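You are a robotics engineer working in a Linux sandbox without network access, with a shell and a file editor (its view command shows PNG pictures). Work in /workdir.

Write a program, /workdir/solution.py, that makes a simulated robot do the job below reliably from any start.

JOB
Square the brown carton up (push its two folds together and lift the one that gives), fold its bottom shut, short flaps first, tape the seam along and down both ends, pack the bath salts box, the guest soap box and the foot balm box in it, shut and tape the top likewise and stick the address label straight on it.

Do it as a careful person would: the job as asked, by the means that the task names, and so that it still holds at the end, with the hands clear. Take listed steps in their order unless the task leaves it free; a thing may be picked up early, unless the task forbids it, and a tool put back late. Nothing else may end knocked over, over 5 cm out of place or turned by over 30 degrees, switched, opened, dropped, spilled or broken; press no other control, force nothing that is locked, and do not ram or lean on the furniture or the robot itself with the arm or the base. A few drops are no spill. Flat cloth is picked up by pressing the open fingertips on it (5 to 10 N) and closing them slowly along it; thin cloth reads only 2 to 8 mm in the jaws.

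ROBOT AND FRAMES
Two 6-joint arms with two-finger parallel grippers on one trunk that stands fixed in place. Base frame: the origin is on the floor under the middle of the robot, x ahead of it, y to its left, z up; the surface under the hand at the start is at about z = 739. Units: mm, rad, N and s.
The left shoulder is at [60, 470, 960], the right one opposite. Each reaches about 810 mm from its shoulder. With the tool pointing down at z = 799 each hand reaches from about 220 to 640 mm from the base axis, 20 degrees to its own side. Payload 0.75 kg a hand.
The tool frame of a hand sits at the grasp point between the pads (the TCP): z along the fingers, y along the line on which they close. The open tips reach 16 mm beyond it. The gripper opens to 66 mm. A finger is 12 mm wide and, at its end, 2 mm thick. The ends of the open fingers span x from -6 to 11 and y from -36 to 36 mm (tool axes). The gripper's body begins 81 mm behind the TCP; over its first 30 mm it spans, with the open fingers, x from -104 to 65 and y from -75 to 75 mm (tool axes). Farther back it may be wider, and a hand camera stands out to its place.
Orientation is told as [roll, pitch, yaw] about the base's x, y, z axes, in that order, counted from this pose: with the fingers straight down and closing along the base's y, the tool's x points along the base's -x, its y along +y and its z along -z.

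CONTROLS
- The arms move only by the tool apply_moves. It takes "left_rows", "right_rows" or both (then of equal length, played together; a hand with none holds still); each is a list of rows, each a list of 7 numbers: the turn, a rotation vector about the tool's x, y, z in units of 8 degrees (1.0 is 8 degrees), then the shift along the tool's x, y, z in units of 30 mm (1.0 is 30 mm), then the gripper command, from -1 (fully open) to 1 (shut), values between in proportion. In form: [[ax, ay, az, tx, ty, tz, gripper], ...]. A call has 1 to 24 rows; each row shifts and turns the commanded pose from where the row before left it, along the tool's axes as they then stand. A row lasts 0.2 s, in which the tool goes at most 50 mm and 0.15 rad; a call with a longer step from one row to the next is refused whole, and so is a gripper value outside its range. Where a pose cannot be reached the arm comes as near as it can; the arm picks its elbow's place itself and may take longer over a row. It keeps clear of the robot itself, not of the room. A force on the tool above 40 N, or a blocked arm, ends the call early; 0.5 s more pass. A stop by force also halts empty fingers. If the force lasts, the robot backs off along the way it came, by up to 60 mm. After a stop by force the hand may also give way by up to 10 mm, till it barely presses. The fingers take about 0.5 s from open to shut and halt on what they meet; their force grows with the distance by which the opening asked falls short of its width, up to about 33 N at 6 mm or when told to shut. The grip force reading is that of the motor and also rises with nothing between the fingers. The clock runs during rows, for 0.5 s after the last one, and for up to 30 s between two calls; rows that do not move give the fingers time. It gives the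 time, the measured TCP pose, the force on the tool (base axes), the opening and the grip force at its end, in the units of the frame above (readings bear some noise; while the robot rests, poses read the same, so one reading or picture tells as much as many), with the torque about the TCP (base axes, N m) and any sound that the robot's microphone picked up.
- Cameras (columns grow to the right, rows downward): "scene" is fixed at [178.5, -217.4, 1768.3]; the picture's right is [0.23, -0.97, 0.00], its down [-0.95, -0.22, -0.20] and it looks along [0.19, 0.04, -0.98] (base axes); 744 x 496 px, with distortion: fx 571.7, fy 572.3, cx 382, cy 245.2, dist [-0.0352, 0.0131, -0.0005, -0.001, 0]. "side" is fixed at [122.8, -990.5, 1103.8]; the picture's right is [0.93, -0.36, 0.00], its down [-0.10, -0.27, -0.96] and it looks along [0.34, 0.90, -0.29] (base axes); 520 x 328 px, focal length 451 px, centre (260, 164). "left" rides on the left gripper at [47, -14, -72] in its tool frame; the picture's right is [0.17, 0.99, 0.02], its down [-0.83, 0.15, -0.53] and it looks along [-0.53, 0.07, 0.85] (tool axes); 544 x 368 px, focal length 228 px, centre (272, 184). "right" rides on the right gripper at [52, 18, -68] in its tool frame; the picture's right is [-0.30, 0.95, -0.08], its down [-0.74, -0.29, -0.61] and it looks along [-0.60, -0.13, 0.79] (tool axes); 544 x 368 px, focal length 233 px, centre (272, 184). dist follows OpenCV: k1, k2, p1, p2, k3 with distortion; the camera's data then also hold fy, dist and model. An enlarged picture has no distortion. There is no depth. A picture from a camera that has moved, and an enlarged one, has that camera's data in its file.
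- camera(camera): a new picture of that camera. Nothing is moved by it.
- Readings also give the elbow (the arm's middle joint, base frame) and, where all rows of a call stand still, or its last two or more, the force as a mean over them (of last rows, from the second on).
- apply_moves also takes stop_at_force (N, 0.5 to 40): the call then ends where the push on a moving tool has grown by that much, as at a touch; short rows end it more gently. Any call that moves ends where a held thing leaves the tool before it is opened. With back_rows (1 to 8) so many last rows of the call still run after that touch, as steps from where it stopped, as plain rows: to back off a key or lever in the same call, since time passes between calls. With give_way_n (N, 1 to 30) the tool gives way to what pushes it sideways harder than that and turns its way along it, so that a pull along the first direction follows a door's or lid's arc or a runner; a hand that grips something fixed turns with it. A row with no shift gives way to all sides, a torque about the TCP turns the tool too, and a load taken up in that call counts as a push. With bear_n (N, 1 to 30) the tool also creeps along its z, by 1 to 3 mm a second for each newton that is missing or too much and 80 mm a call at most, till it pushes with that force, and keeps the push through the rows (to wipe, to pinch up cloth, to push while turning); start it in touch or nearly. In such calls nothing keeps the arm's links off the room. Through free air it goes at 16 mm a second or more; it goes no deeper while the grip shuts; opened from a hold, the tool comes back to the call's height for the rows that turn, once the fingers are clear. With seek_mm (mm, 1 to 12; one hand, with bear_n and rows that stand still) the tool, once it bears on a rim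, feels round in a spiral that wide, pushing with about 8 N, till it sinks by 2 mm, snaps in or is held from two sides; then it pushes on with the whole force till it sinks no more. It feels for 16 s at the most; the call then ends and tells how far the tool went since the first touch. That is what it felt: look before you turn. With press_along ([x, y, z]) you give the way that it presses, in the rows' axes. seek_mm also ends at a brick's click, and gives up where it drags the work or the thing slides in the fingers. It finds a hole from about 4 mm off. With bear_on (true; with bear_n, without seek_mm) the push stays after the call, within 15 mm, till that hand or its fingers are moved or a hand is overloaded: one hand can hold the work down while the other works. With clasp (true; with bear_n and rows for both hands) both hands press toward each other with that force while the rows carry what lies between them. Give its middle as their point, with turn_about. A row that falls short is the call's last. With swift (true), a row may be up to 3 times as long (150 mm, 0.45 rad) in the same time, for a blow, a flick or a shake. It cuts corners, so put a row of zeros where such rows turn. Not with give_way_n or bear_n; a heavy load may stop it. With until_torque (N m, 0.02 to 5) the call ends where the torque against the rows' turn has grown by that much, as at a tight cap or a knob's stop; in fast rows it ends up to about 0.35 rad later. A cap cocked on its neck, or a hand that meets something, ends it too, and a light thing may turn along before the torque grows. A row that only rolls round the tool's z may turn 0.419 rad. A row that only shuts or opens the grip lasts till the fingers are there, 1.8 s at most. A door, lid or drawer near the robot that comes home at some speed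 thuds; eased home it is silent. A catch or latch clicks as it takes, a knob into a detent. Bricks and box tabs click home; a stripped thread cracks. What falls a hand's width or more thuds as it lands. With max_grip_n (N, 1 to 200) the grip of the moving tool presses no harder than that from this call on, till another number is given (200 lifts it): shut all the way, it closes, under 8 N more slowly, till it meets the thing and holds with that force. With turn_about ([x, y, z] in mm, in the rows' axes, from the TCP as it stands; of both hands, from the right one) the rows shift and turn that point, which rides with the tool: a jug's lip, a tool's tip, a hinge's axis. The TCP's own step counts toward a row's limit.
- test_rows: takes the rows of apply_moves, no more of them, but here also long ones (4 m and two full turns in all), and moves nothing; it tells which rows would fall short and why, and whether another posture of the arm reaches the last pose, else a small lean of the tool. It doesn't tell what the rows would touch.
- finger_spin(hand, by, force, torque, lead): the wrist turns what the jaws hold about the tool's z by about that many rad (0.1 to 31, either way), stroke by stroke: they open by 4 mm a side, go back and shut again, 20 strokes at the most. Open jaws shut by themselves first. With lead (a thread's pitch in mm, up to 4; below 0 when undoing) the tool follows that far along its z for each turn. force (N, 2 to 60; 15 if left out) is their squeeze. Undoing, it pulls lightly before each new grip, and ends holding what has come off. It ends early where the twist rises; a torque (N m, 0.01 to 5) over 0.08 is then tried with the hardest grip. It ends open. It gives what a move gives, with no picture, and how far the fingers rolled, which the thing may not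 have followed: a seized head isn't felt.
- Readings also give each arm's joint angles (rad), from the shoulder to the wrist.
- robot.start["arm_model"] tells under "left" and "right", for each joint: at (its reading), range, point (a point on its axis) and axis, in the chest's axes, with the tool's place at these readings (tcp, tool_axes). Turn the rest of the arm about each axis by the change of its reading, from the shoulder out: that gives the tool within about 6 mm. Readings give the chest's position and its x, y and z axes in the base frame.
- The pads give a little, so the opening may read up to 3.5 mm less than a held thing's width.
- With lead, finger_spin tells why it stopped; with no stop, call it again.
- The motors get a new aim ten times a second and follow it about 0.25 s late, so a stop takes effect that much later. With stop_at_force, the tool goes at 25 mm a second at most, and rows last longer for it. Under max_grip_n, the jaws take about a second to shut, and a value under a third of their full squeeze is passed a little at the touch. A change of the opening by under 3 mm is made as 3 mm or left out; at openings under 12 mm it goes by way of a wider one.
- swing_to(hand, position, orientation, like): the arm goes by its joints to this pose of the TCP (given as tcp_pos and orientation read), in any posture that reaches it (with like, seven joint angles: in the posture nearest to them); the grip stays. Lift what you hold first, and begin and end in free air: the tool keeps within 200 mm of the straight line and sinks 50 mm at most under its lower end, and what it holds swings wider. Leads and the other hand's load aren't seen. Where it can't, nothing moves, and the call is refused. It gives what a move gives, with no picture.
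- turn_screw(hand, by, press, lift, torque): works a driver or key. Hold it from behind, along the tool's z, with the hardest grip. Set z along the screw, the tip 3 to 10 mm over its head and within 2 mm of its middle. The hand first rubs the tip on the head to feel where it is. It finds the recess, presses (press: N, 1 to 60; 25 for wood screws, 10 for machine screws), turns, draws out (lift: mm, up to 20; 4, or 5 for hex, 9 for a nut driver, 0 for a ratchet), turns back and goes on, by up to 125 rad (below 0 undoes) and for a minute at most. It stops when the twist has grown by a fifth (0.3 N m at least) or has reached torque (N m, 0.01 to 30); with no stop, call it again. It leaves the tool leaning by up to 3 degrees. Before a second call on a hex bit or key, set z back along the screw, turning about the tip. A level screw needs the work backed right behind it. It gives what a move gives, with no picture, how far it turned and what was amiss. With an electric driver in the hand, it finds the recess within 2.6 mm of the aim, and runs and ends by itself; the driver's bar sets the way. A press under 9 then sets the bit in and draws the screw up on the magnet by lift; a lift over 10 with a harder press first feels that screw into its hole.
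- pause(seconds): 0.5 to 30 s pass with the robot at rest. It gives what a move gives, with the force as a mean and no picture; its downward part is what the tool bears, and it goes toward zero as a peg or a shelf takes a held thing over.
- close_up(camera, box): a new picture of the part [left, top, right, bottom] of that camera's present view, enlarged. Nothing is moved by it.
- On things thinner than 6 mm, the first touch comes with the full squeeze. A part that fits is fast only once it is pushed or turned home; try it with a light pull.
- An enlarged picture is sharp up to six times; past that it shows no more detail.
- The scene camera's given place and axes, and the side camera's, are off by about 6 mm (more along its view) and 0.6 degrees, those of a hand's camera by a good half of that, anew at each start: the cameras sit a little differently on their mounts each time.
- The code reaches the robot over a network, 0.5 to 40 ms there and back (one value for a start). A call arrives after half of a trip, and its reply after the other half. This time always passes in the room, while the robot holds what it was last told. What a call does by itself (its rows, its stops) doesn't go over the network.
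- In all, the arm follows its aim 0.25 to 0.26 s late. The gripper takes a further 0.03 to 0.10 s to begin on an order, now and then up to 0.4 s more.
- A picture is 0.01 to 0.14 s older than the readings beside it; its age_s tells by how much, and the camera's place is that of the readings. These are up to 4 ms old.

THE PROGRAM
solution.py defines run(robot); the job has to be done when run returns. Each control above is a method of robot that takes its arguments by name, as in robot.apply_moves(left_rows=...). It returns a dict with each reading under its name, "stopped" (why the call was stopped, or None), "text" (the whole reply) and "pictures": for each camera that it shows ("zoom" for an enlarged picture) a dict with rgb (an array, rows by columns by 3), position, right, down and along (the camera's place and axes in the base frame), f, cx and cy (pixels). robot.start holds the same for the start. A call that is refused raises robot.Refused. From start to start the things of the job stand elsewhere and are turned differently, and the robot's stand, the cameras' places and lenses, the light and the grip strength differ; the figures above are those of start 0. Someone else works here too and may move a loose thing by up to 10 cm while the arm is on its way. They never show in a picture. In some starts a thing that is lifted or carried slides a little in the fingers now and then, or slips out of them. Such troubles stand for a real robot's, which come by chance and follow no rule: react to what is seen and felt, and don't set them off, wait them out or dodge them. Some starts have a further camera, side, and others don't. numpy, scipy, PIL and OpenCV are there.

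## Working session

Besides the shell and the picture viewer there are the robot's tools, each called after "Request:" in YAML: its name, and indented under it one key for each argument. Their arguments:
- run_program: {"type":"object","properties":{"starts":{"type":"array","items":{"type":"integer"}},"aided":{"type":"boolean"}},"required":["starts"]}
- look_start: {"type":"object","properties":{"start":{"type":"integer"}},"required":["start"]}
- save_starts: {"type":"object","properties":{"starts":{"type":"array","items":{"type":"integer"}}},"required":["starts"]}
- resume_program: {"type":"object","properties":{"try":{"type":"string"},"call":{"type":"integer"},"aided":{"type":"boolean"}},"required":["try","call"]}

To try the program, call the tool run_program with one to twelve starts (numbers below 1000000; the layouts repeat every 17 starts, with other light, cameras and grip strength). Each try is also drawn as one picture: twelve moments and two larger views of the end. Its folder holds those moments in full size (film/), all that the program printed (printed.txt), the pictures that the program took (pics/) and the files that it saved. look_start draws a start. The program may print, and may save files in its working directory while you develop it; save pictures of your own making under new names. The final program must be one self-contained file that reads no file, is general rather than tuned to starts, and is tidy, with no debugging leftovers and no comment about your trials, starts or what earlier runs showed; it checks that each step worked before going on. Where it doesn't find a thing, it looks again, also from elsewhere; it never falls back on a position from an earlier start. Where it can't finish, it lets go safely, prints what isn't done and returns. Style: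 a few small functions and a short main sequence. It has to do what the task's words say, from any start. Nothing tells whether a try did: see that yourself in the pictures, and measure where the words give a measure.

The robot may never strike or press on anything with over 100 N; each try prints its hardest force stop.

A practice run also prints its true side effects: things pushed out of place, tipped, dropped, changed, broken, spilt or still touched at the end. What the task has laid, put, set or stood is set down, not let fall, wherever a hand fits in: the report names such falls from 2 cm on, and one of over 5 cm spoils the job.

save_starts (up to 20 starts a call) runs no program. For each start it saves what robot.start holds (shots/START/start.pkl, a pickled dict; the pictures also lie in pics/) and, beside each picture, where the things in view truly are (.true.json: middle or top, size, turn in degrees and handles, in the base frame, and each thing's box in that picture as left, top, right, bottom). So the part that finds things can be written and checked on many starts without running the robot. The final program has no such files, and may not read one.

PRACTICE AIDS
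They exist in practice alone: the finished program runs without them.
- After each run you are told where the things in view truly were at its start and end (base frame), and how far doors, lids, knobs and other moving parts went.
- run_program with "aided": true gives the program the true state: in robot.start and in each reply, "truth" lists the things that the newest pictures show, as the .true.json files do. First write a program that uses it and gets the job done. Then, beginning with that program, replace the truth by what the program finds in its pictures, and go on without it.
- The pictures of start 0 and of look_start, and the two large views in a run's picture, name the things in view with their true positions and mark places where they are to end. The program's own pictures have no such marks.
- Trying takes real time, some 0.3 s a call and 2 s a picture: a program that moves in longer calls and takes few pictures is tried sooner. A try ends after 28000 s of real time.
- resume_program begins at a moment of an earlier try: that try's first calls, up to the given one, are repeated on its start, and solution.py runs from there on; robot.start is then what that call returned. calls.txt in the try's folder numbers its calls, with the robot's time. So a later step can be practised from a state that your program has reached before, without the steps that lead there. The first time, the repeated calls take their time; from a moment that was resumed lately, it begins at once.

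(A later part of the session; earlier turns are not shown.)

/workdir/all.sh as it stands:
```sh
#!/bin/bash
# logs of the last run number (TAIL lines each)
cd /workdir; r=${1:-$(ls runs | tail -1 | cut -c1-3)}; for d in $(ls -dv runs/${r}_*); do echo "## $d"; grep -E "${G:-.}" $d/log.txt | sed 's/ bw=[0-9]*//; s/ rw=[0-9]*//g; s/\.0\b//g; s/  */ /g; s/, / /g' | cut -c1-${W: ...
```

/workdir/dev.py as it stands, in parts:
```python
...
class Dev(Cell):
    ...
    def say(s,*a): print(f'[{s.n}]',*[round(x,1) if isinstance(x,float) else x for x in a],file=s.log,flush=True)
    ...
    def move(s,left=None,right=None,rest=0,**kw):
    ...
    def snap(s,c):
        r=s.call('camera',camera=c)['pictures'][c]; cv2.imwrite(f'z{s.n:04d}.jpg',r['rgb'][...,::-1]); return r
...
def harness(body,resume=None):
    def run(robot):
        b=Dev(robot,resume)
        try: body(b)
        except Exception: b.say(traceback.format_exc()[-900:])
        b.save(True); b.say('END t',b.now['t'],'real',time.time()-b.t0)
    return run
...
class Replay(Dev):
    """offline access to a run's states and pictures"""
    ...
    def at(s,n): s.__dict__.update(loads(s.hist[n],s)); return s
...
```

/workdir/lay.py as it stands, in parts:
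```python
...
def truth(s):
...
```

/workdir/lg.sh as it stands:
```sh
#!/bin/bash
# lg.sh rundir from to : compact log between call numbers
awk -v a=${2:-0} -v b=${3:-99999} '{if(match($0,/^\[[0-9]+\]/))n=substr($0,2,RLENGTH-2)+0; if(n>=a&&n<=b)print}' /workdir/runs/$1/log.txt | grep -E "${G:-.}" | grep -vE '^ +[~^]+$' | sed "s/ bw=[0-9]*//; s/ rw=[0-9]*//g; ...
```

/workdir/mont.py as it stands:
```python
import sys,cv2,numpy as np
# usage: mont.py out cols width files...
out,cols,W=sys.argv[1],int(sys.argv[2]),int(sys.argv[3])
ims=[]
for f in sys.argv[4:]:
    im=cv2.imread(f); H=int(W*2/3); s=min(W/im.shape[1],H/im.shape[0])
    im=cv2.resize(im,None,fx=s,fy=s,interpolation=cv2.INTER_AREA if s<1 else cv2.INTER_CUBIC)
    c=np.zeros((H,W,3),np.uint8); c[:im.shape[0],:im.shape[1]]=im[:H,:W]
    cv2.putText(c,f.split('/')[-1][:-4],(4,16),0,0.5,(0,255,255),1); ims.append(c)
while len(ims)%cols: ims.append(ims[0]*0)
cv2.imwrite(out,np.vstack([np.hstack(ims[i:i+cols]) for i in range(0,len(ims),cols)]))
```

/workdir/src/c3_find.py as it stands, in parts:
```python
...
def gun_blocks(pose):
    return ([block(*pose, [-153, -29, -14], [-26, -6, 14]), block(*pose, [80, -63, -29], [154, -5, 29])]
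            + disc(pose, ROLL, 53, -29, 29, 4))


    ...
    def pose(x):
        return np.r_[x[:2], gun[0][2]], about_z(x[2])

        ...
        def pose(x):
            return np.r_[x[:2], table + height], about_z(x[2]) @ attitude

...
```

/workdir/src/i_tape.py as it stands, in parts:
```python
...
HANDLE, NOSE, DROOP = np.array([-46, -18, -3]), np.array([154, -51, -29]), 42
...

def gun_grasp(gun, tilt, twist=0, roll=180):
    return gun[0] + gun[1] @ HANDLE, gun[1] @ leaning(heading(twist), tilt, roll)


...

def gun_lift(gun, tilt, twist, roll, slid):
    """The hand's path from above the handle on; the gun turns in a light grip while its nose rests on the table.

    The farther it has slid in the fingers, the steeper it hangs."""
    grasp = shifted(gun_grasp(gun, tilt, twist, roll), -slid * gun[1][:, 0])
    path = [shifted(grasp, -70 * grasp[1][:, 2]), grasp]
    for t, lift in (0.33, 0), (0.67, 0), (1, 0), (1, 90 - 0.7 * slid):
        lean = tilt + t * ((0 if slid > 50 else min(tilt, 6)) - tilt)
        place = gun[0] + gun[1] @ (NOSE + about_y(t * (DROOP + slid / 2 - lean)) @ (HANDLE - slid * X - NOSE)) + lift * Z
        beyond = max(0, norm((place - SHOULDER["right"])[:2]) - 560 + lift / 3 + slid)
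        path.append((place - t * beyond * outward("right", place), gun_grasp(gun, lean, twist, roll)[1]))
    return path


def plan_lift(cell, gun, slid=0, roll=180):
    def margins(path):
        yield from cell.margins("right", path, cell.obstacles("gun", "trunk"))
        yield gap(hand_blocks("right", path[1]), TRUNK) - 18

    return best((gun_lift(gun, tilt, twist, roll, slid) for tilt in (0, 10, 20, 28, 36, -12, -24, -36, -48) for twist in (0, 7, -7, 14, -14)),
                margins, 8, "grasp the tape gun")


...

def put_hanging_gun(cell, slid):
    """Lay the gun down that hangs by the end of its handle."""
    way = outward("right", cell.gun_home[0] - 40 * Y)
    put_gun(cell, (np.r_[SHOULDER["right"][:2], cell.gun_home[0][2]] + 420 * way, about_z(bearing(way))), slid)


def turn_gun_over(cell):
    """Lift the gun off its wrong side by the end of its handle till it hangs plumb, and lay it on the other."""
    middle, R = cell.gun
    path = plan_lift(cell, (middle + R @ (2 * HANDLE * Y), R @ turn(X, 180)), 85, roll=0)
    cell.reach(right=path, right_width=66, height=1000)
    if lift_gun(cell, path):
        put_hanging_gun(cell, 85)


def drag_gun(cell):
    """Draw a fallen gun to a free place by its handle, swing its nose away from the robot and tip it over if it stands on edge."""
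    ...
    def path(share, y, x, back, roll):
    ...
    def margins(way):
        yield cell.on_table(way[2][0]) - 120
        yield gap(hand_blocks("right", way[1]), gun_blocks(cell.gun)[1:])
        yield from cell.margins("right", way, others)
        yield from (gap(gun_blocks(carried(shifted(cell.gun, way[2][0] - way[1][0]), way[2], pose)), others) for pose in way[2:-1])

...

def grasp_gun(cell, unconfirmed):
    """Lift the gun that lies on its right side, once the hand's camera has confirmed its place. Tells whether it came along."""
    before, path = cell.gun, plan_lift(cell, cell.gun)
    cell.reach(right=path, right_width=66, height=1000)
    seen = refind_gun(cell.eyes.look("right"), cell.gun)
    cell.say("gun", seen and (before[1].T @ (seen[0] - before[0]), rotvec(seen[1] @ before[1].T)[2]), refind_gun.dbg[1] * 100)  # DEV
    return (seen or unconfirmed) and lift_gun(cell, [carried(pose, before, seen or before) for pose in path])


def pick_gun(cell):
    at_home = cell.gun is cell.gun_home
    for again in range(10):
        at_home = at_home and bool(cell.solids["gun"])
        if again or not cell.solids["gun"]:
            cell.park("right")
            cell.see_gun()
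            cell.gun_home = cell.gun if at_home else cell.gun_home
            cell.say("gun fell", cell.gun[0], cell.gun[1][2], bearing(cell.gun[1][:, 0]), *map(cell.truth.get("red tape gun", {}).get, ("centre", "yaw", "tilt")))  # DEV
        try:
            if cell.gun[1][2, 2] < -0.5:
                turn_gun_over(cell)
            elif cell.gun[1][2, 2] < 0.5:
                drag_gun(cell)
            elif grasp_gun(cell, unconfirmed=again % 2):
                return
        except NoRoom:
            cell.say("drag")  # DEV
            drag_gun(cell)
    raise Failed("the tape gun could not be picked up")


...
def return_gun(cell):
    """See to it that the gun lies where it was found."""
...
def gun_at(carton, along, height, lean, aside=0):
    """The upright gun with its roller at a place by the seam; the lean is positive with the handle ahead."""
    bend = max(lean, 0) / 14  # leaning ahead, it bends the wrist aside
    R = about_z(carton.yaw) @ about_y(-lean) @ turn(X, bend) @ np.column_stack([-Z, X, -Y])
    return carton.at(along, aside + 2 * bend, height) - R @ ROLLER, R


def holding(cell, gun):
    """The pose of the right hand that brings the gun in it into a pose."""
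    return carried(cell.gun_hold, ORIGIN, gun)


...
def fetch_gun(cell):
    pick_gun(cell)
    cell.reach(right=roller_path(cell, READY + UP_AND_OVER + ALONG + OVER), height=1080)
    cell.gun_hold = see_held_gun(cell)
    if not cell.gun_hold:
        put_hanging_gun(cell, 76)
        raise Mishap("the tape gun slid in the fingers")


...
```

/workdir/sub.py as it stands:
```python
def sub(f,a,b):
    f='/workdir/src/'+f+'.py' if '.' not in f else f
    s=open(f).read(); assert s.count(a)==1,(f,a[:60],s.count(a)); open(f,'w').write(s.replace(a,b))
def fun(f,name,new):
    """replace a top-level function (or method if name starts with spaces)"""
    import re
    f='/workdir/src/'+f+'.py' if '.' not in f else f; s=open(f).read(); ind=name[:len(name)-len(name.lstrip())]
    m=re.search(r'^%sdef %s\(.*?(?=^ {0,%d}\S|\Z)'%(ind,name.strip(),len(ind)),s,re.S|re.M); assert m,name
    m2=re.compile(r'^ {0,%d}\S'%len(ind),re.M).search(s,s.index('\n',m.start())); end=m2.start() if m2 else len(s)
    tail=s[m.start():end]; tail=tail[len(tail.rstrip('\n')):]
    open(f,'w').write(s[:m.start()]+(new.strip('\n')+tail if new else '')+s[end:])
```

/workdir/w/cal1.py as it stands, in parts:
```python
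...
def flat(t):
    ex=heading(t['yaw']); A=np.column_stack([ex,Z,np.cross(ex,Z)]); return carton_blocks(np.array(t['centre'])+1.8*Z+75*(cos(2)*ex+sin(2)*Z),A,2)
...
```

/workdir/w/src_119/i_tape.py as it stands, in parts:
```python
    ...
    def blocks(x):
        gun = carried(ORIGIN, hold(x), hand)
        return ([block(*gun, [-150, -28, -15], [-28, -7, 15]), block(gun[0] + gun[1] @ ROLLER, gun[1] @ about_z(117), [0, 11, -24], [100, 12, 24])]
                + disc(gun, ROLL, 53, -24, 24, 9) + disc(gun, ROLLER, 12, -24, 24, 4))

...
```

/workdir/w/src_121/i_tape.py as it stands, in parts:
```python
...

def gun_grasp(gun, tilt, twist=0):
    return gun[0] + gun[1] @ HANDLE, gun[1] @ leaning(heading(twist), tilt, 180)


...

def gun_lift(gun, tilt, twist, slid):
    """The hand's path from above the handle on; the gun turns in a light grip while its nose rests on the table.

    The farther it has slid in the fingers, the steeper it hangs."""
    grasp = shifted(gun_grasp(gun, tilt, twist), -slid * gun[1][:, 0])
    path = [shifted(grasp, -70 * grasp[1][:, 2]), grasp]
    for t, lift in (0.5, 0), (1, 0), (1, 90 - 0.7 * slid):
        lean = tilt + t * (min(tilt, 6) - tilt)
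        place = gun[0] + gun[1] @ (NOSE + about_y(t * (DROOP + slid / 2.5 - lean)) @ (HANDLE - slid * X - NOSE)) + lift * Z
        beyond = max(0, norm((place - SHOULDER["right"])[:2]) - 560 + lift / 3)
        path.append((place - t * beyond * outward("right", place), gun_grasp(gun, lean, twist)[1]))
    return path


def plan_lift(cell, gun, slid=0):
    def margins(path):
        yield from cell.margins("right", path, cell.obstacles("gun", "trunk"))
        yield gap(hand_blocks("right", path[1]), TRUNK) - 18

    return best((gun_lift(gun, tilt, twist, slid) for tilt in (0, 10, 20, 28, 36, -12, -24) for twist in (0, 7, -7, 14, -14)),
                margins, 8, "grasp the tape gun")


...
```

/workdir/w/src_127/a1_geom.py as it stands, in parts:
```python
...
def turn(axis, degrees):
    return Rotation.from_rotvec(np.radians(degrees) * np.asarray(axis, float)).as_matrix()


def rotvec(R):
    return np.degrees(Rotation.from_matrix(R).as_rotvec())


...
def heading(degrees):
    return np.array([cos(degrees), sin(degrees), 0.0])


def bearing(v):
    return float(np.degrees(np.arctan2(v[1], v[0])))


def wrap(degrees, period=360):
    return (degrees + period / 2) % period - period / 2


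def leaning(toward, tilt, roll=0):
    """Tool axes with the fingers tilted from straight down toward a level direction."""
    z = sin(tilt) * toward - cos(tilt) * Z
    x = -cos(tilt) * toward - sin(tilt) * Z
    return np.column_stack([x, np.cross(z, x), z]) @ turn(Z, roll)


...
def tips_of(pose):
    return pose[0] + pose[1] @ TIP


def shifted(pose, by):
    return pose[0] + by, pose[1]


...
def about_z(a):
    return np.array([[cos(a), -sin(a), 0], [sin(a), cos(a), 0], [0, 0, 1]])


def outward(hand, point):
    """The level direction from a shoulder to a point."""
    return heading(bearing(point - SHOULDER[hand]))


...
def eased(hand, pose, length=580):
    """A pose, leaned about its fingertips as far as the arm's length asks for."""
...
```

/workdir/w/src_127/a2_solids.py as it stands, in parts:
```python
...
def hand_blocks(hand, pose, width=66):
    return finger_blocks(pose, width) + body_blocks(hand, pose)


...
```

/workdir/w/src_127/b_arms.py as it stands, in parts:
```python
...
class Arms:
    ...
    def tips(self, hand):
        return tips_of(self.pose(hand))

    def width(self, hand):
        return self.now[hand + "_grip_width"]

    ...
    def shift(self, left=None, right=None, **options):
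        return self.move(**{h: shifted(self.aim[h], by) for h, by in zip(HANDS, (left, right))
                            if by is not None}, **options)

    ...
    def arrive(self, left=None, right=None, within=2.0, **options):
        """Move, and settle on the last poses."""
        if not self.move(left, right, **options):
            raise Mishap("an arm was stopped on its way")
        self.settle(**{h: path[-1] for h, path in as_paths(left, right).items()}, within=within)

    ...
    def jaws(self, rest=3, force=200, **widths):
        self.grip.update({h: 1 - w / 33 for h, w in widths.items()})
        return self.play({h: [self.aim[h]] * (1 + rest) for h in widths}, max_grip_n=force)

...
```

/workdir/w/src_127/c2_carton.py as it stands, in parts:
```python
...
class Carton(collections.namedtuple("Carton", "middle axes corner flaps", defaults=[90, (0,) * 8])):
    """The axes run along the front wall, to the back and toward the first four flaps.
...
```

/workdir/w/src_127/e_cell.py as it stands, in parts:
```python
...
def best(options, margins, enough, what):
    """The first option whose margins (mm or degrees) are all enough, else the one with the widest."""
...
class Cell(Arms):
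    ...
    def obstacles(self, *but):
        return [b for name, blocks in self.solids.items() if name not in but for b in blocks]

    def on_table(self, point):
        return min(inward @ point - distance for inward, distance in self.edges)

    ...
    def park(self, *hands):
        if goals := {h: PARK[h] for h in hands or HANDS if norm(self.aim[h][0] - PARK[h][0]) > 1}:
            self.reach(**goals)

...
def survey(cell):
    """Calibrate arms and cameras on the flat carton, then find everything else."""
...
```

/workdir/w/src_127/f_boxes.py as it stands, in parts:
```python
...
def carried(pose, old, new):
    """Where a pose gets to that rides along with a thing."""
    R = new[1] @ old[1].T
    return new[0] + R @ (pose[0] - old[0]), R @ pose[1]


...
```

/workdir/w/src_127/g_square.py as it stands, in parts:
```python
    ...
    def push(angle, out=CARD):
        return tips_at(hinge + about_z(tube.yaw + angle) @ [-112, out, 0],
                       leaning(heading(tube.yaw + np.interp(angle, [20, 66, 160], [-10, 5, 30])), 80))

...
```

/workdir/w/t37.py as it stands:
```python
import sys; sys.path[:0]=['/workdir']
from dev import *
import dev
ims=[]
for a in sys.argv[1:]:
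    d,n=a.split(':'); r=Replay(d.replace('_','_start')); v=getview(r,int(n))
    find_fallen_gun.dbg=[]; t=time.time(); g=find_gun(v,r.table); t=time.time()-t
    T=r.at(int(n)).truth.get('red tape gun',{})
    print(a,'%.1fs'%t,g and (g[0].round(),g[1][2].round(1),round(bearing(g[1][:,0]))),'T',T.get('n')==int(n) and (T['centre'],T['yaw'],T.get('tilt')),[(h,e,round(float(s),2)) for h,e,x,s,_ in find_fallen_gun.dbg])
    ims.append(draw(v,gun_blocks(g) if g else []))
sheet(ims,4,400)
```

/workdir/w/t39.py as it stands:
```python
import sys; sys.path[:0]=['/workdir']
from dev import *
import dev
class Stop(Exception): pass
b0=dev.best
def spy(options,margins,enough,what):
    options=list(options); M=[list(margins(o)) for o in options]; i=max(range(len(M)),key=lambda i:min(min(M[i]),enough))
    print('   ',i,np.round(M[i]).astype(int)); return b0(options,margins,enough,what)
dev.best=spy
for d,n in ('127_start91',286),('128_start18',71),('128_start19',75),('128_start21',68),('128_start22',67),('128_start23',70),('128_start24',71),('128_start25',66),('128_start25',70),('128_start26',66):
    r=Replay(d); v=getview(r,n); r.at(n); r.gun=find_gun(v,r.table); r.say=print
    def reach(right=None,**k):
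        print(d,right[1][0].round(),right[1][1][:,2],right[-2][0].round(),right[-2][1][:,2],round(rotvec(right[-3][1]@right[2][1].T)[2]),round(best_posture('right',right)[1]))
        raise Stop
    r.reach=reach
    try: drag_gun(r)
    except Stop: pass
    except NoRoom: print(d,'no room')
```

```bash
cd /workdir && export OMP_NUM_THREADS=1 && python3 - <<'E'
from sub import *
sub('i_tape','gun_blocks(cell.gun)[1:])\n','gun_blocks(cell.gun)[1:]) / 6 + 4  # a touch only shifts it\n')
E
python3 w/t39.py | grep -v '^   '
cat > w/drop.py <<'E'
import sys; sys.path.insert(0,'/workdir')
from dev import *
def body(b):
    b.quiet=1; b.tracing=0
    survey(b); b.park()
    k=int(abs(b.flat[0])*7+abs(b.flat[1])*13)
    for k in range(k,k+3):
        pick_gun(b)
        c=Carton(np.array([410,-170,b.table+128]),about_z(-50))
        P=[holding(b,gun_at(c,*s)) for s in READY+DABS[:1]]
        b.reach(right=P,height=1080)
        if k%3==1: b.move(right=[shifted(p,[0,-110,0]) for p in P[1:]])
        if k%3==2: b.reach(right=plan_lift(b,b.gun,6)[::-1],height=1080)
        b.say('drop case',k%3); b.jaws(right=66); b.push['right']=0*Z
        b.shift(right=70*Z); b.park()
        b.snap('scene')
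        return_gun(b); b.say('== done')
run=harness(body)
E
cp w/drop.py solution.py
```

```text
127_start91 [ 747. -597.  776.] [ 0.6 -0.1 -0.8] [ 490. -550.  788.] [-0. -0. -1.] 152 7
128_start18 [ 752. -589.  768.] [ 0.6 -0.1 -0.8] [ 490. -550.  779.] [ 0.1  0.7 -0.7] -138 5
128_start19 no room
128_start21 [ 512. -370.  777.] [ 0.  0. -1.] [ 440. -550.  785.] [ 0.2  0.7 -0.7] -137 30
128_start22 [ 745. -503.  765.] [ 0.6 -0.  -0.8] [ 490. -550.  765.] [ 0.  0. -1.] -136 7
128_start23 [ 562. -405.  784.] [ 0.  0. -1.] [ 490. -550.  792.] [ 0.1  0.7 -0.7] -150 25
128_start24 [ 334. -553.  767.] [ 0.  0. -1.] [ 540. -550.  775.] [ 0.1  0.7 -0.7] -24 17
128_start25 [ 750. -538.  780.] [ 0.6 -0.1 -0.8] [ 540. -550.  792.] [ 0.1  0.7 -0.7] -148 7
128_start25 [ 775. -527.  779.] [ 0.7 -0.1 -0.7] [ 540. -490.  784.] [ 0.   0.7 -0.7] -118 5
128_start26 [ 478. -314.  779.] [ 0.  0. -1.] [ 440. -550.  787.] [ 0.2  0.7 -0.7] -170 5
```

Request:
run_program:
  starts: [18,20,22,23,24,25]
  aided: true

```text
start 18: the program ran to its end; ended at 247 s after 112 calls; force stops 0; side effects: gift gun on the floor; picture: runs/129_start18/film.png
truly, at the start (base frame, mm): brown carton middle [407.0, -114.0, 734.0], turned -80.0 degrees; bath salts box middle [464.0, 259.0, 751.0], turned -79.0 degrees; brown carton inside top [363.0, -122.0, 811.0], turned -80.0 degrees; guest soap box middle [323.0, 57.0, 746.0], turned 39.0 degrees; foot balm box middle [342.0, 286.0, 749.0], turned -147.0 degrees; address label middle [554.0, 130.0, 807.0], turned -88.0 degrees; brown carton left wall middle [401.0, -80.0, 740.0], turned to 2.0 degrees (shut 90.0, open 0.0); brown carton left bottom flap middle [318.0, -94.0, 740.0], turned to 0.0 degrees (shut 90.0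, open 0.0); brown carton front bottom flap middle [320.0, -129.0, 734.0], turned to 0.0 degrees (shut 90.0, open 0.0); brown carton left top flap middle [485.0, -65.0, 740.0], turned to 0.0 degrees (shut 90.0, open 0.0); brown carton front top flap middle [495.0, -99.0, 734.0], turned to 0.0 degrees (shut 90.0, open 0.0); brown carton back wall middle [433.0, -262.0, 743.0], turned to 178.0 degrees (shut 90.0, open 0.0); brown carton back bottom flap middle [345.0, -277.0, 743.0], turned to 0.0 degrees (shut 90.0, open 0.0); brown carton back top flap middle [520.0, -247.0, 743.0], turned to 0.0 degrees (shut 90.0, open 0.0); brown carton right wall middle [439.0, -297.0, 737.0], turned to 2.0 degrees (shut 90.0, open 0.0); brown carton right bottom flap middle [355.0, -311.0, 737.0], turned to -0.0 degrees (shut 90.0, open 0.0)
truly, at the end (base frame, mm): brown carton middle [408.0, -96.0, 734.0], turned -92.0 degrees; bath salts box middle [464.0, 259.0, 751.0], turned -79.0 degrees; brown carton inside top [363.0, -95.0, 811.0], turned -92.0 degrees; guest soap box middle [323.0, 57.0, 746.0], turned 39.0 degrees; foot balm box middle [342.0, 286.0, 749.0], turned -147.0 degrees; address label middle [554.0, 130.0, 807.0], turned -88.0 degrees
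truly, parts that move: brown carton left wall turns from 90 (shut) to 0 (open) degrees: 2 at the start, 2 to 2 on the way, 2 at the end; brown carton left bottom flap turns from 90 (shut) to 0 (open) degrees: 0 at the start, 0 to 0.1 on the way, 0.1 at the end; brown carton front bottom flap turns from 90 (shut) to 0 (open) degrees: 0 at the start, 0 to 0.1 on the way, 0.1 at the end; brown carton left top flap turns from 90 (shut) to 0 (open) degrees: 0 at the start, 0 to 0.2 on the way, 0.2 at the end; brown carton front top flap turns from 90 (shut) to 0 (open) degrees: 0 at the start, 0 to 0 on the way, -0 at the end; brown carton back wall turns from 90 (shut) to 0 (open) degrees: 178 at the start, 178 to 178 on the way, 178 at the end; brown carton back bottom flap turns from 90 (shut) to 0 (open) degrees: 0 at the start, -0.3 to 0 on the way, -0.3 at the end; brown carton back top flap turns from 90 (shut) to 0 (open) degrees: 0 at the start, 0 to 0.4 on the way, 0.4 at the end

start 20: the program ran to its end; ended at 240 s after 105 calls; force stops 0; side effects: gift gun on the floor; picture: runs/129_start20/film.png
truly, at the start (base frame, mm): brown carton middle [444.0, -147.0, 742.0], turned -68.0 degrees; bath salts box middle [385.0, 63.0, 761.0], turned -149.0 degrees; brown carton inside top [402.0, -164.0, 819.0], turned -68.0 degrees; guest soap box middle [384.0, 227.0, 756.0], turned -3.0 degrees; foot balm box middle [259.0, 169.0, 759.0], turned -47.0 degrees; address label middle [525.0, 125.0, 815.0], turned -76.0 degrees; brown carton left bottom flap middle [352.0, -146.0, 749.0], turned to 0.0 degrees (shut 90.0, open 0.0); brown carton front bottom flap middle [361.0, -180.0, 742.0], turned to 0.0 degrees (shut 90.0, open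 0.0); label feeder middle [550.0, 131.0, 778.0], turned -76.0 degrees; brown carton left wall middle [431.0, -115.0, 749.0], turned to 2.0 degrees (shut 90.0, open 0.0); brown carton back bottom flap middle [417.0, -319.0, 751.0], turned to 0.0 degrees (shut 90.0, open 0.0); brown carton back wall middle [499.0, -286.0, 751.0], turned to 178.0 degrees (shut 90.0, open 0.0); brown carton right bottom flap middle [433.0, -351.0, 745.0], turned to -0.0 degrees (shut 90.0, open 0.0); brown carton left top flap middle [509.0, -83.0, 749.0], turned to 0.0 degrees (shut 90.0, open 0.0); brown carton front top flap middle [526.0, -114.0, 742.0], turned to 0.0 degrees (shut 90.0, open 0.0); brown carton right wall middle [512.0, -319.0, 745.0], turned to 2.0 degrees (shut 90.0, open 0.0)
truly, at the end (base frame, mm): brown carton middle [371.0, -128.0, 742.0], turned -48.0 degrees; bath salts box middle [385.0, 63.0, 761.0], turned -149.0 degrees; brown carton inside top [338.0, -158.0, 819.0], turned -48.0 degrees; guest soap box middle [384.0, 227.0, 756.0], turned -3.0 degrees; foot balm box middle [259.0, 169.0, 759.0], turned -47.0 degrees; address label middle [525.0, 125.0, 815.0], turned -76.0 degrees
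truly, parts that move: brown carton left bottom flap turns from 90 (shut) to 0 (open) degrees: 0 at the start, 0 to 0.1 on the way, 0.1 at the end; brown carton front bottom flap turns from 90 (shut) to 0 (open) degrees: 0 at the start, 0 to 0.3 on the way, 0.3 at the end; brown carton left wall turns from 90 (shut) to 0 (open) degrees: 2 at the start, 2 to 2 on the way, 2 at the end; brown carton back bottom flap turns from 90 (shut) to 0 (open) degrees: 0 at the start, 0 to 0.4 on the way, 0.4 at the end; brown carton back wall turns from 90 (shut) to 0 (open) degrees: 178 at the start, 178 to 178 on the way, 178 at the end; brown carton right bottom flap turns from 90 (shut) to 0 (open) degrees: -0 at the start, -0 to -0 on the way, -0 at the end; brown carton left top flap turns from 90 (shut) to 0 (open) degrees: 0 at the start, 0 to 0.2 on the way, 0.2 at the end; brown carton front top flap turns from 90 (shut) to 0 (open) degrees: 0 at the start, 0 to 0.2 on the way, 0.1 at the end

start 22: the program ran to its end; ended at 249 s after 112 calls; force stops 0; side effects: gift gun on the floor; picture: runs/129_start22/film.png
truly, at the start (base frame, mm): brown carton middle [502.0, -165.0, 736.0], turned -89.0 degrees; bath salts box middle [459.0, 61.0, 754.0], turned 167.0 degrees; brown carton inside top [457.0, -166.0, 812.0], turned -89.0 degrees; guest soap box middle [629.0, 200.0, 749.0], turned -11.0 degrees; foot balm box middle [427.0, 206.0, 752.0], turned 76.0 degrees; address label middle [619.0, 83.0, 809.0], turned -106.0 degrees; brown carton front bottom flap middle [413.0, -167.0, 736.0], turned to 0.0 degrees (shut 90.0, open 0.0); brown carton left bottom flap middle [416.0, -132.0, 742.0], turned to 0.0 degrees (shut 90.0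, open 0.0); brown carton back bottom flap middle [417.0, -317.0, 745.0], turned to 0.0 degrees (shut 90.0, open 0.0); brown carton left wall middle [501.0, -130.0, 742.0], turned to 2.0 degrees (shut 90.0, open 0.0); brown carton right bottom flap middle [421.0, -352.0, 738.0], turned to -0.0 degrees (shut 90.0, open 0.0); brown carton back wall middle [505.0, -315.0, 745.0], turned to 178.0 degrees (shut 90.0, open 0.0); brown carton right wall middle [506.0, -350.0, 738.0], turned to 2.0 degrees (shut 90.0, open 0.0); brown carton left top flap middle [586.0, -128.0, 742.0], turned to 0.0 degrees (shut 90.0, open 0.0); brown carton front top flap middle [591.0, -163.0, 736.0], turned to 0.0 degrees (shut 90.0, open 0.0); brown carton back top flap middle [594.0, -313.0, 745.0], turned to 0.0 degrees (shut 90.0, open 0.0)
truly, at the end (base frame, mm): bath salts box middle [459.0, 61.0, 754.0], turned 167.0 degrees; brown carton inside top [441.0, -96.0, 812.0], turned -88.0 degrees; guest soap box middle [629.0, 200.0, 749.0], turned -11.0 degrees; foot balm box middle [427.0, 206.0, 752.0], turned 76.0 degrees; address label middle [619.0, 83.0, 809.0], turned -106.0 degrees
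truly, parts that move: brown carton front bottom flap turns from 90 (shut) to 0 (open) degrees: 0 at the start, 0 to 0.1 on the way, 0 at the end; brown carton left bottom flap turns from 90 (shut) to 0 (open) degrees: 0 at the start, 0 to 0.4 on the way, 0.4 at the end; brown carton back bottom flap turns from 90 (shut) to 0 (open) degrees: 0 at the start, 0 to 0.6 on the way, 0.4 at the end; brown carton left wall turns from 90 (shut) to 0 (open) degrees: 2 at the start, 2 to 2 on the way, 2 at the end; brown carton right bottom flap turns from 90 (shut) to 0 (open) degrees: -0 at the start, -0.2 to -0 on the way, -0 at the end; brown carton back wall turns from 90 (shut) to 0 (open) degrees: 178 at the start, 178 to 178 on the way, 178 at the end; brown carton right wall turns from 90 (shut) to 0 (open) degrees: 2 at the start, 2 to 2 on the way, 2 at the end; brown carton left top flap turns from 90 (shut) to 0 (open) degrees: 0 at the start, 0 to 0.1 on the way, 0.1 at the end

start 23: the program ran to its end; ended at 191 s after 89 calls; force stops 0; side effects: none; picture: runs/129_start23/film.png
truly, at the start (base frame, mm): brown carton middle [452.0, -114.0, 748.0], turned -101.0 degrees; bath salts box middle [458.0, 103.0, 766.0], turned 2.0 degrees; brown carton inside top [408.0, -105.0, 825.0], turned -101.0 degrees; guest soap box middle [444.0, 351.0, 761.0], turned 78.0 degrees; foot balm box middle [525.0, 187.0, 764.0], turned 13.0 degrees; address label middle [653.0, 134.0, 822.0], turned -60.0 degrees; brown carton left bottom flap middle [376.0, -63.0, 755.0], turned to 0.0 degrees (shut 90.0, open 0.0); brown carton front bottom flap middle [365.0, -96.0, 748.0], turned to 0.0 degrees (shut 90.0, open 0.0); brown carton left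 wall middle [459.0, -79.0, 755.0], turned to 2.0 degrees (shut 90.0, open 0.0); brown carton back bottom flap middle [335.0, -243.0, 757.0], turned to 0.0 degrees (shut 90.0, open 0.0); brown carton back wall middle [422.0, -261.0, 757.0], turned to 178.0 degrees (shut 90.0, open 0.0); brown carton left top flap middle [542.0, -96.0, 755.0], turned to 0.0 degrees (shut 90.0, open 0.0); brown carton front top flap middle [539.0, -132.0, 748.0], turned to 0.0 degrees (shut 90.0, open 0.0); brown carton back top flap middle [509.0, -278.0, 757.0], turned to 0.0 degrees (shut 90.0, open 0.0)
truly, at the end (base frame, mm): brown carton middle [446.0, -110.0, 749.0], turned -100.0 degrees; bath salts box middle [458.0, 103.0, 766.0], turned 2.0 degrees; brown carton inside top [403.0, -102.0, 826.0], turned -100.0 degrees; guest soap box middle [444.0, 351.0, 761.0], turned 78.0 degrees; foot balm box middle [525.0, 187.0, 764.0], turned 13.0 degrees; address label middle [653.0, 134.0, 822.0], turned -60.0 degrees
truly, parts that move: brown carton left bottom flap turns from 90 (shut) to 0 (open) degrees: 0 at the start, 0 to 0.2 on the way, 0.2 at the end; brown carton front bottom flap turns from 90 (shut) to 0 (open) degrees: 0 at the start, 0 to 0.2 on the way, 0.2 at the end; brown carton left wall turns from 90 (shut) to 0 (open) degrees: 2 at the start, 2 to 2 on the way, 2 at the end; brown carton back bottom flap turns from 90 (shut) to 0 (open) degrees: 0 at the start, 0 to 0.2 on the way, 0.2 at the end; brown carton back wall turns from 90 (shut) to 0 (open) degrees: 178 at the start, 178 to 178 on the way, 178 at the end; brown carton left top flap turns from 90 (shut) to 0 (open) degrees: 0 at the start, 0 to 0.3 on the way, 0.3 at the end; brown carton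 front top flap turns from 90 (shut) to 0 (open) degrees: 0 at the start, 0 to 0.1 on the way, 0.1 at the end; brown carton back top flap turns from 90 (shut) to 0 (open) degrees: 0 at the start, 0 to 0.5 on the way, 0.5 at the end

start 24: the program ran to its end; ended at 650 s after 266 calls; force stops 0; side effects: none; picture: runs/129_start24/film.png
truly, at the start (base frame, mm): brown carton middle [434.0, -194.0, 733.0], turned -83.0 degrees; bath salts box middle [392.0, 104.0, 750.0], turned -117.0 degrees; brown carton inside top [390.0, -200.0, 810.0], turned -83.0 degrees; guest soap box middle [255.0, 130.0, 745.0], turned 160.0 degrees; foot balm box middle [461.0, 235.0, 748.0], turned 50.0 degrees; address label middle [550.0, 89.0, 806.0], turned -101.0 degrees; brown carton left bottom flap middle [346.0, -170.0, 739.0], turned to 0.0 degrees (shut 90.0, open 0.0); brown carton front bottom flap middle [346.0, -205.0, 733.0], turned to 0.0 degrees (shut 90.0, open 0.0); brown carton left wall middle [430.0, -160.0, 739.0], turned to 2.0 degrees (shut 90.0, open 0.0); label feeder middle [575.0, 85.0, 769.0], turned -101.0 degrees; brown carton back bottom flap middle [364.0, -354.0, 742.0], turned to 0.0 degrees (shut 90.0, open 0.0); brown carton left top flap middle [514.0, -149.0, 739.0], turned to 0.0 degrees (shut 90.0, open 0.0); brown carton back wall middle [453.0, -343.0, 742.0], turned to 178.0 degrees (shut 90.0, open 0.0); brown carton front top flap middle [522.0, -184.0, 733.0], turned to 0.0 degrees (shut 90.0, open 0.0); brown carton right bottom flap middle [372.0, -388.0, 735.0], turned to -0.0 degrees (shut 90.0, open 0.0); brown carton back top flap middle [541.0, -332.0, 742.0], turned to 0.0 degrees (shut 90.0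, open 0.0)
truly, at the end (base frame, mm): brown carton middle [350.0, -97.0, 733.0], turned -65.0 degrees; bath salts box middle [392.0, 104.0, 750.0], turned -117.0 degrees; brown carton inside top [310.0, -115.0, 810.0], turned -65.0 degrees; guest soap box middle [255.0, 130.0, 745.0], turned 160.0 degrees; foot balm box middle [461.0, 235.0, 748.0], turned 50.0 degrees; address label middle [550.0, 89.0, 806.0], turned -101.0 degrees
truly, parts that move: brown carton left bottom flap turns from 90 (shut) to 0 (open) degrees: 0 at the start, 0 to 0.2 on the way, 0.2 at the end; brown carton front bottom flap turns from 90 (shut) to 0 (open) degrees: 0 at the start, 0 to 0.2 on the way, -0 at the end; brown carton left wall turns from 90 (shut) to 0 (open) degrees: 2 at the start, 2 to 2 on the way, 2 at the end; brown carton back bottom flap turns from 90 (shut) to 0 (open) degrees: 0 at the start, 0 to 0.5 on the way, 0.4 at the end; brown carton left top flap turns from 90 (shut) to 0 (open) degrees: 0 at the start, -0.9 to 0 on the way, -0.8 at the end; brown carton back wall turns from 90 (shut) to 0 (open) degrees: 178 at the start, 178 to 178 on the way, 178 at the end; brown carton front top flap turns from 90 (shut) to 0 (open) degrees: 0 at the start, 0 to 1.1 on the way, 0.9 at the end; brown carton right bottom flap turns from 90 (shut) to 0 (open) degrees: -0 at the start, -0.1 to 0.1 on the way, -0 at the end

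start 25: the program ran to its end; ended at 400 s after 172 calls; force stops 1, the hardest at 40 N; side effects: none; picture: runs/129_start25/film.png
truly, at the start (base frame, mm): brown carton middle [495.0, -66.0, 741.0], turned -76.0 degrees; bath salts box middle [458.0, 141.0, 758.0], turned -160.0 degrees; brown carton inside top [451.0, -77.0, 818.0], turned -76.0 degrees; guest soap box middle [328.0, 153.0, 754.0], turned -63.0 degrees; foot balm box middle [361.0, 325.0, 756.0], turned 5.0 degrees; address label middle [503.0, 329.0, 814.0], turned -91.0 degrees; label feeder middle [529.0, 328.0, 777.0], turned -91.0 degrees; brown carton left bottom flap middle [404.0, -53.0, 747.0], turned to 0.0 degrees (shut 90.0, open 0.0); brown carton front bottom flap middle [408.0, -88.0, 741.0], turned to 0.0 degrees (shut 90.0, open 0.0); brown carton left wall middle [486.0, -32.0, 747.0], turned to 2.0 degrees (shut 90.0, open 0.0); brown carton back bottom flap middle [445.0, -233.0, 750.0], turned to 0.0 degrees (shut 90.0, open 0.0); brown carton left top flap middle [569.0, -11.0, 747.0], turned to 0.0 degrees (shut 90.0, open 0.0); brown carton right bottom flap middle [457.0, -266.0, 744.0], turned to -0.0 degrees (shut 90.0, open 0.0); brown carton back wall middle [531.0, -212.0, 750.0], turned to 178.0 degrees (shut 90.0, open 0.0); brown carton front top flap middle [581.0, -45.0, 741.0], turned to 0.0 degrees (shut 90.0, open 0.0)
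truly, at the end (base frame, mm): brown carton middle [497.0, -44.0, 741.0], turned -85.0 degrees; bath salts box middle [458.0, 141.0, 758.0], turned -160.0 degrees; brown carton inside top [452.0, -47.0, 818.0], turned -85.0 degrees; guest soap box middle [328.0, 153.0, 754.0], turned -63.0 degrees; foot balm box middle [361.0, 325.0, 756.0], turned 5.0 degrees; address label middle [503.0, 329.0, 814.0], turned -91.0 degrees
truly, parts that move: brown carton left bottom flap turns from 90 (shut) to 0 (open) degrees: 0 at the start, 0 to 0 on the way, 0 at the end; brown carton front bottom flap turns from 90 (shut) to 0 (open) degrees: 0 at the start, 0 to 0 on the way, 0 at the end; brown carton left wall turns from 90 (shut) to 0 (open) degrees: 2 at the start, 2 to 2 on the way, 2 at the end; brown carton back bottom flap turns from 90 (shut) to 0 (open) degrees: 0 at the start, 0 to 0.3 on the way, 0.3 at the end; brown carton left top flap turns from 90 (shut) to 0 (open) degrees: 0 at the start, 0 to 0 on the way, 0 at the end; brown carton right bottom flap turns from 90 (shut) to 0 (open) degrees: -0 at the start, -0 to 0.1 on the way, 0.1 at the end; brown carton back wall turns from 90 (shut) to 0 (open) degrees: 178 at the start, 178 to 178 on the way, 178 at the end; brown carton front top flap turns from 90 (shut) to 0 (open) degrees: 0 at the start, 0 to 0 on the way, 0 at the end
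```

```bash
cd /workdir && export OMP_NUM_THREADS=1 && G='drop case|== done|dev.Failed|Error|dev.NoRoom|dev.Unseen|MISHAP|force on|drag|gun fell|gun lies' TAIL=24 W=130 ./all.sh 129 | sed 's/np.float64//g'
```

```text
## runs/129_start18
[67] drop case 2
[77] gun lies [-40.8 142.5 0. ] 0
 return_gun(b); b.say('== done')
dev.Unseen: the tape gun is not to be seen
## runs/129_start20
[65] drop case 2
[71] gun lies [-55. 196.2 0. ] 0
 return_gun(b); b.say('== done')
dev.Unseen: the tape gun is not to be seen
## runs/129_start22
[63] drop case 2
[68] gun lies [27.9 87.6 0. ] 0
[78] gun fell [ 492.9 -408. 759.8] [ 0. 0. -1.] -9.7 [500 -409 761] -8 176
 return_gun(b); b.say('== done')
dev.Unseen: the tape gun is not to be seen
## runs/129_start23
[67] drop case 2
 return_gun(b); b.say('== done')
dev.Unseen: the tape gun is not to be seen
## runs/129_start24
[65] drop case 2
[70] gun lies [-166.3 123.1 0. ] 0
[93] gun fell [ 490. -564.4 760.3] [0. 0. 1.] -16.3 [489 -565 760] -16 0
[115] gun lies [8.9 0.4 0. ] 0.9
[115] == done
[128] drop case 0
[133] gun lies [119.9 -3.4 19. ] 65.1
[148] gun fell [ 526.2 -474.4 779.3] [ 0.3 -0.9 0. ] 62.4 [522 -477 780] 64 90
[161] gun fell [ 562.8 -595.5 760.3] [0. 0. 1.] -37.7 [562 -597 760] -38 0
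[184] gun lies [-0.5 1.3 0. ] 0.6
[184] == done
[199] drop case 1
[204] gun lies [ 10.9 -44.4 19. ] 58.1
[216] gun fell [ 535.2 -474.6 779.3] [ 0.3 -0.9 0. ] 55.7 [529 -478 780] 57 90
[228] gun fell [ 566.2 -591.8 760.3] [0. 0. 1.] -32.6 [566 -593 760] -33 0
[237] MISHAP move_gun dev.Mishap: a thing slipped out of the fingers ['move_gun' 'pick_gun' 'grasp_gun' 'lift_gun' 'move' 'move' '
[246] gun fell [ 563.7 -605.3 760.3] [0. 0. 1.] -33.1 [563 -607 760] -33 0
[266] gun lies [4.8 0. 0. ] -1.1
[266] == done
## runs/129_start25
[62] drop case 1
[67] gun lies [ -91.6 -126.2 19. ] 105.7
[77] gun fell [ 555.8 -416.9 788. ] [ 0.3 -0.9 0. ] 73.2 [562 -411 789] 74 90
[88] gun fell [ 625.7 -520. 769. ] [0. 0. 1.] -26.6 [631 -517 768] -26 0
[104] gun lies [ 0.8 -1.8 0. ] -0.6
[104] == done
[119] drop case 2
[125] gun lies [-184.3 -87.1 0. ] -19.8
[142] gun lies [ 0.9 -0.9 0. ] -0.4
[142] == done
[153] drop case 0
[158] gun lies [ -51. -211.8 0. ] -0
[162] STOP ['stopped in row 1 (right hand): the force on the tool passed its limit at 40 N (the readings are from after the stop);
[172] gun fell [ 706.2 -573.3 769. ] [ 0. 0. -1.] -171.4 [710 -572 767] -173 176
[172] drag
 return_gun(b); b.say('== done')
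 drag_gun(cell)
 File "/workdir/src/i_tape.py" line 89 in drag_gun
dev.Failed: a place is out of reach
```

```bash
cd /workdir && export OMP_NUM_THREADS=1 && for s in 18 20 22; do ./lg.sh 129_start$s 68 115 | grep -E '^\[' | cut -c1-150; done; python3 - <<'E'
from dev import *
r=Replay('129_start20')
for n in range(72,92):
    r.at(n); T=r.truth.get('red tape gun',{}); print(n,r.tips('right').round(),r.pose('right')[1][:,2],round(bearing(r.pose('right')[1][:,1])),r.width('right'),T.get('n')==n and (T['centre'],T['yaw'],T.get('tilt')))
E
python3 mont.py w/a.png 4 400 $(ls runs/129_start20/film/*scene* | sed -n 6,11p) runs/129_start23/z*.jpg; ls runs/129_start20/film | head -3
```

```text
[77] gun lies [-40 142 0] 0
[92] thud thud
[112] run
[112] END t 246 real 271
[71] gun lies [-55 196 0] 0
[85] thud thud
[105] run
[105] END t 240 real 273
[68] gun lies [27 87 0] 0
[75] thud
[78] gun fell [492 -408 759] [0 0 -1] -9 [500 -409 761] -8 176
[92] thud thud
[112] run
[112] END t 248 real 272
72 [ 451. -354.  816.] [-0. -0. -1.] 105 66.0 ([590.0, -330.0, 769.0], 16.0, 180)
73 [ 451. -352.  748.] [-0.  0. -1.] 105 66.0 ([590.0, -330.0, 769.0], 16.0, 179)
74 [ 453. -352.  748.] [-0. -0. -1.] 106 66.0 ([590.0, -330.0, 769.0], 16.0, 179)
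75 [ 455. -346.  748.] [ 0.  0. -1.] 106 22.4 ([591.0, -329.0, 769.0], 13.0, 180)
76 [ 513. -341. 1001.] [-0. -0. -1.] 105 21.8 ([580.0, -338.0, 888.0], 15.0, 113)
77 [ 512. -341. 1001.] [-0. -0. -1.] 105 21.8 ([580.0, -338.0, 888.0], 15.0, 113)
78 [ 504. -343. 1028.] [-0. -0. -1.] 105 21.8 ([568.0, -340.0, 913.0], 16.0, 112)
79 [ 504. -430. 1065.] [ 0.  0. -1.] 28 21.8 ([522.0, -483.0, 948.0], -55.0, 110)
80 [ 511. -531. 1065.] [ 0. -0. -1.] -56 21.8 ([465.0, -545.0, 945.0], -140.0, 107)
81 [ 515. -582. 1040.] [ 0. -0. -1.] -95 21.8 ([467.0, -558.0, 921.0], 176.0, 108)
82 [ 523. -585. 1019.] [ 0. -0. -1.] -95 21.8 ([474.0, -560.0, 901.0], 175.0, 109)
83 [ 363. -552.  813.] [-0. -0. -1.] -95 21.8 ([307.0, -528.0, 698.0], 176.0, 112)
84 [ 342. -548.  750.] [ 0. -0. -1.] -95 21.8 ([288.0, -525.0, 634.0], 176.0, 112)
85 [ 342. -548.  749.] [ 0.  0. -1.] -95 65.7 False
86 [ 339. -547.  814.] [-0.  0. -1.] -95 65.7 False
87 [ 326. -674. 1044.] [ 0.2 -0.2 -1. ] 23 65.7 False
88 [ 291. -739. 1015.] [-0.  0. -1.] 90 65.7 False
89 [ 291. -739. 1015.] [-0.  0. -1.] 90 65.7 False
90 [ 291. -739. 1015.] [-0.  0. -1.] 90 65.7 False
91 [ 342. -468. 1041.] [-0. -0. -1.] 90 65.7 False
00_0s.png
01_12s.png
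02_24s.pngls: cannot access 'runs/129_start20/film/*scene*': No such file or directory
```

```bash
cd /workdir && export OMP_NUM_THREADS=1 && python3 - <<'E'
from sub import *
s=open('/workdir/src/i_tape.py').read()
a=s.index('def turn_gun_over'); b=s.index('def grasp_gun')
s=s[:a]+'''def righting_path(cell, share, y, x, back, roll):
    """The hand's path that draws a fallen gun to x, y by its handle, swings its nose outward and rolls it toward its right side."""
    middle, R = cell.gun
    handle, nose = middle + R @ (HANDLE - back * X), heading(bearing(R[:, 0]))
    spot, upright = np.array([x, y, handle[2] + 3]), leaning(nose, 0, roll)
    grasp, swivel = eased("right", (handle, upright)), share * wrap(bearing(outward("right", spot)) - bearing(nose))
    grasp = shifted(grasp, max(0, cell.table + 6 + 36 * abs(grasp[1][2, 1]) - tips_of(grasp)[2]) * Z)
    tip, rise = (share == 1) * np.array((78, 50) if R[2, 2] < -0.5 else (-50 * R[2, 1], 5))
    tipped = spot + rise * Z, about_z(swivel) @ turn(nose, tip) @ upright
    return ([shifted(grasp, 90 * Z), grasp] + [(spot, about_z(angle) @ upright) for angle in np.linspace(0, swivel, 5)]
            + [tipped, shifted(tipped, -70 * tipped[1][:, 2])])


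def right_gun(cell):
    """Bring a fallen gun a step nearer to how it can be picked up, without lifting it off the table."""
    others = cell.obstacles("gun") + (cell.carton.blocks() if cell.carton else [])

    def margins(path):
        yield cell.on_table(path[2][0]) - 120
        yield gap(hand_blocks("right", path[1]), gun_blocks(cell.gun)[1:]) / 4 + 12  # a touch only shifts it
        yield from cell.margins("right", path, others)
        yield from (gap(gun_blocks(carried(shifted(cell.gun, path[2][0] - path[1][0]), path[2], pose)), others) for pose in path[2:-1])

    options = itertools.product((1, 0.5, 0), (-550, -620, -490), (490, 540, 440), (15, 40), (0, 180))
    path = best((righting_path(cell, *option) for option in options), margins, 10, "right the tape gun")
    cell.say("drag", path[2][0], rotvec(path[-3][1] @ path[2][1].T)[2], path[-1][1][:, 2])  # DEV
    cell.reach(right=path, right_width=66, height=1000)
    cell.arrive(right=path[1], within=4, speed=80)
    for force, poses in (12, path[2]), (200, path[3:-1]):
        cell.jaws(right=0, force=force, rest=5)
        cell.move(right=poses, speed=80)
    cell.jaws(right=66)
    cell.move(right=path[-1])


'''+s[b:]
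open('/workdir/src/i_tape.py','w').write(s)
sub('i_tape','''        try:
            if cell.gun[1][2, 2] < -0.5:
                turn_gun_over(cell)
            elif cell.gun[1][2, 2] < 0.5:
                drag_gun(cell)
            elif grasp_gun(cell, unconfirmed=again % 2):
                return
        except NoRoom:
            cell.say("drag")  # DEV
            drag_gun(cell)
''','''        try:
            if cell.gun[1][2, 2] < 0.5:
                right_gun(cell)
            elif grasp_gun(cell, unconfirmed=again % 2):
                return
        except NoRoom:
            right_gun(cell)
''')
sub('i_tape','''def put_hanging_gun(cell, slid):''','''def put_hanging_gun(cell):''')
sub('i_tape','''about_z(bearing(way))), slid)''','''about_z(bearing(way))), slid=76)''')
sub('i_tape','''put_hanging_gun(cell, 76)''','''put_hanging_gun(cell)''')
sub('i_tape','''def gun_grasp(gun, tilt, twist=0, roll=180):
    return gun[0] + gun[1] @ HANDLE, gun[1] @ leaning(heading(twist), tilt, roll)''','''def gun_grasp(gun, tilt, twist=0):
    return gun[0] + gun[1] @ HANDLE, gun[1] @ leaning(heading(twist), tilt, 180)''')
sub('i_tape','def gun_lift(gun, tilt, twist, roll, slid)','def gun_lift(gun, tilt, twist, slid)')
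sub('i_tape','shifted(gun_grasp(gun, tilt, twist, roll)','shifted(gun_grasp(gun, tilt, twist)')
sub('i_tape','gun_grasp(gun, lean, twist, roll)','gun_grasp(gun, lean, twist)')
sub('i_tape','def plan_lift(cell, gun, slid=0, roll=180)','def plan_lift(cell, gun, slid=0)')
sub('i_tape','gun_lift(gun, tilt, twist, roll, slid) for','gun_lift(gun, tilt, twist, slid) for')
E
grep -n "gun_grasp\|plan_lift\|gun_lift" src/*.py dry.py | cut -c1-140; sed -i 's/drag_gun/right_gun/; s/(.128_start26.,66):/("128_start26",66),("129_start25",172),("129_start20",71):/' w/t39.py; python3 w/t39.py | grep -v drag; ls runs/129_start23/p*.pkl | tail -8; python3 w/t37.py 129_23:73 129_23:74 129_23:72
```

```text
src/i_tape.py:10:def gun_grasp(gun, tilt, twist=0):
src/i_tape.py:14:USUAL_HOLD = shifted(gun_grasp(ORIGIN, DROOP + 7), [-9, 0, -7])  # it sags a little once it hangs free
src/i_tape.py:17:def gun_lift(gun, tilt, twist, slid):
src/i_tape.py:21:    grasp = shifted(gun_grasp(gun, tilt, twist), -slid * gun[1][:, 0])
src/i_tape.py:27:        path.append((place - t * beyond * outward("right", place), gun_grasp(gun, lean, twist)[1]))
src/i_tape.py:31:def plan_lift(cell, gun, slid=0):
src/i_tape.py:36:    return best((gun_lift(gun, tilt, twist, slid) for tilt in (0, 10, 20, 28, 36, -12, -24, -36, -48) for twist in (0, 7, -
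src/i_tape.py:96:    before, path = cell.gun, plan_lift(cell, cell.gun)
src/i_tape.py:124:    path = plan_lift(cell, place, slid)[::-1]
    0 [ 86   7  12 129  39 104 104 104 104 104  33  47 116 189 160 147 190 204]
127_start91 [ 747. -597.  776.] [ 0.6 -0.1 -0.8] [ 490. -550.  833.] [ 0.2  1.  -0.2] 152 7
    2 [102   7  10  94  51 108 108 108 108 108  46  94 159 203  83  43 154 133]
128_start18 [ 752. -589.  768.] [ 0.6 -0.1 -0.8] [ 490. -550.  779.] [ 0.1  0.7 -0.7] -138 5
    8 [169  13  26  11 -16 105 109  76  81  70  55 102 154  82  23  14  64  49]
128_start19 no room
    8 [ 93  13  36 105  88 116 116 116 114 102  55 102 121 194  87  26  74  73]
128_start21 [ 498. -351.  785.] [ 0.  0. -1.] [ 440. -550.  793.] [ 0.2  0.7 -0.7] -137 31
    2 [116  13  12  23  13  98  98  98  98  98 103 144 172 183  63  33  97  97]
128_start22 [ 745. -503.  765.] [ 0.6 -0.  -0.8] [ 490. -550.  765.] [ 0.  0. -1.] -136 7
    0 [ 77  13  30 139 113 116 116 116 116 116  55 102 137 241 153 118 205 179]
128_start23 [ 544. -390.  793.] [ 0.  0. -1.] [ 490. -550.  801.] [ 0.1  0.7 -0.7] -150 25
    4 [ 55  13  24 109 109 116 116 116 116 116  55 102  42  45  70  93 116 109]
128_start24 [ 357. -547.  776.] [ 0.  0. -1.] [ 540. -550.  784.] [ 0.1  0.7 -0.7] -24 19
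    28 [ 15   6  12 150  60 116 116 116 116 116  55 102 199 225 140 142 267 208]
128_start25 [ 750. -538.  780.] [ 0.6 -0.1 -0.8] [ 540. -490.  792.] [ 0.   0.7 -0.7] -141 7
    28 [ 15  11  11 142  52 116 116 116 116 116  55 102 256 165 145 162 269 212]
128_start25 [ 766. -506.  780.] [ 0.6 -0.  -0.8] [ 540. -490.  792.] [ 0.   0.7 -0.7] -118 6
    36 [196  13  11 149 113  74  80  68  77  68  68  88  59 103 131 133 100 100]
128_start26 [ 456. -306.  788.] [ 0.  0. -1.] [ 490. -550.  791.] [ 0.  0. -1.] -85 6
    65 [ 15   5   9 127  37 104 104 104 104 104 104 174 161 183 228 231 225 225]
129_start25 [ 758. -580.  770.] [ 0.6 -0.1 -0.8] [ 540. -490.  775.] [ 0.  0. -1.] 84 4
    4 [ 43  16  10 144 101 104 104 104 104 104  33  47  81  89 119 146 172 180]
129_start20 [ 523. -333.  769.] [ 0.  0. -1.] [ 540. -550.  822.] [ 0.2  1.  -0.2] -25 5
runs/129_start23/p0072.pkl
runs/129_start23/p0073.pkl
runs/129_start23/p0074.pkl
runs/129_start23/p0076.pkl
runs/129_start23/p0079.pkl
runs/129_start23/p0082.pkl
runs/129_start23/p0085.pkl
runs/129_start23/p0088.pkl
129_23:73 0.2s None T False []
129_23:74 0.2s None T False []
129_23:72 0.5s (array([ 574., -253.,  778.]), array([ 0.,  0., -1.]), 34) T False [(29, 20, 0.46), (48, 20, 0.12), (46, 20, 0.1)]
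```

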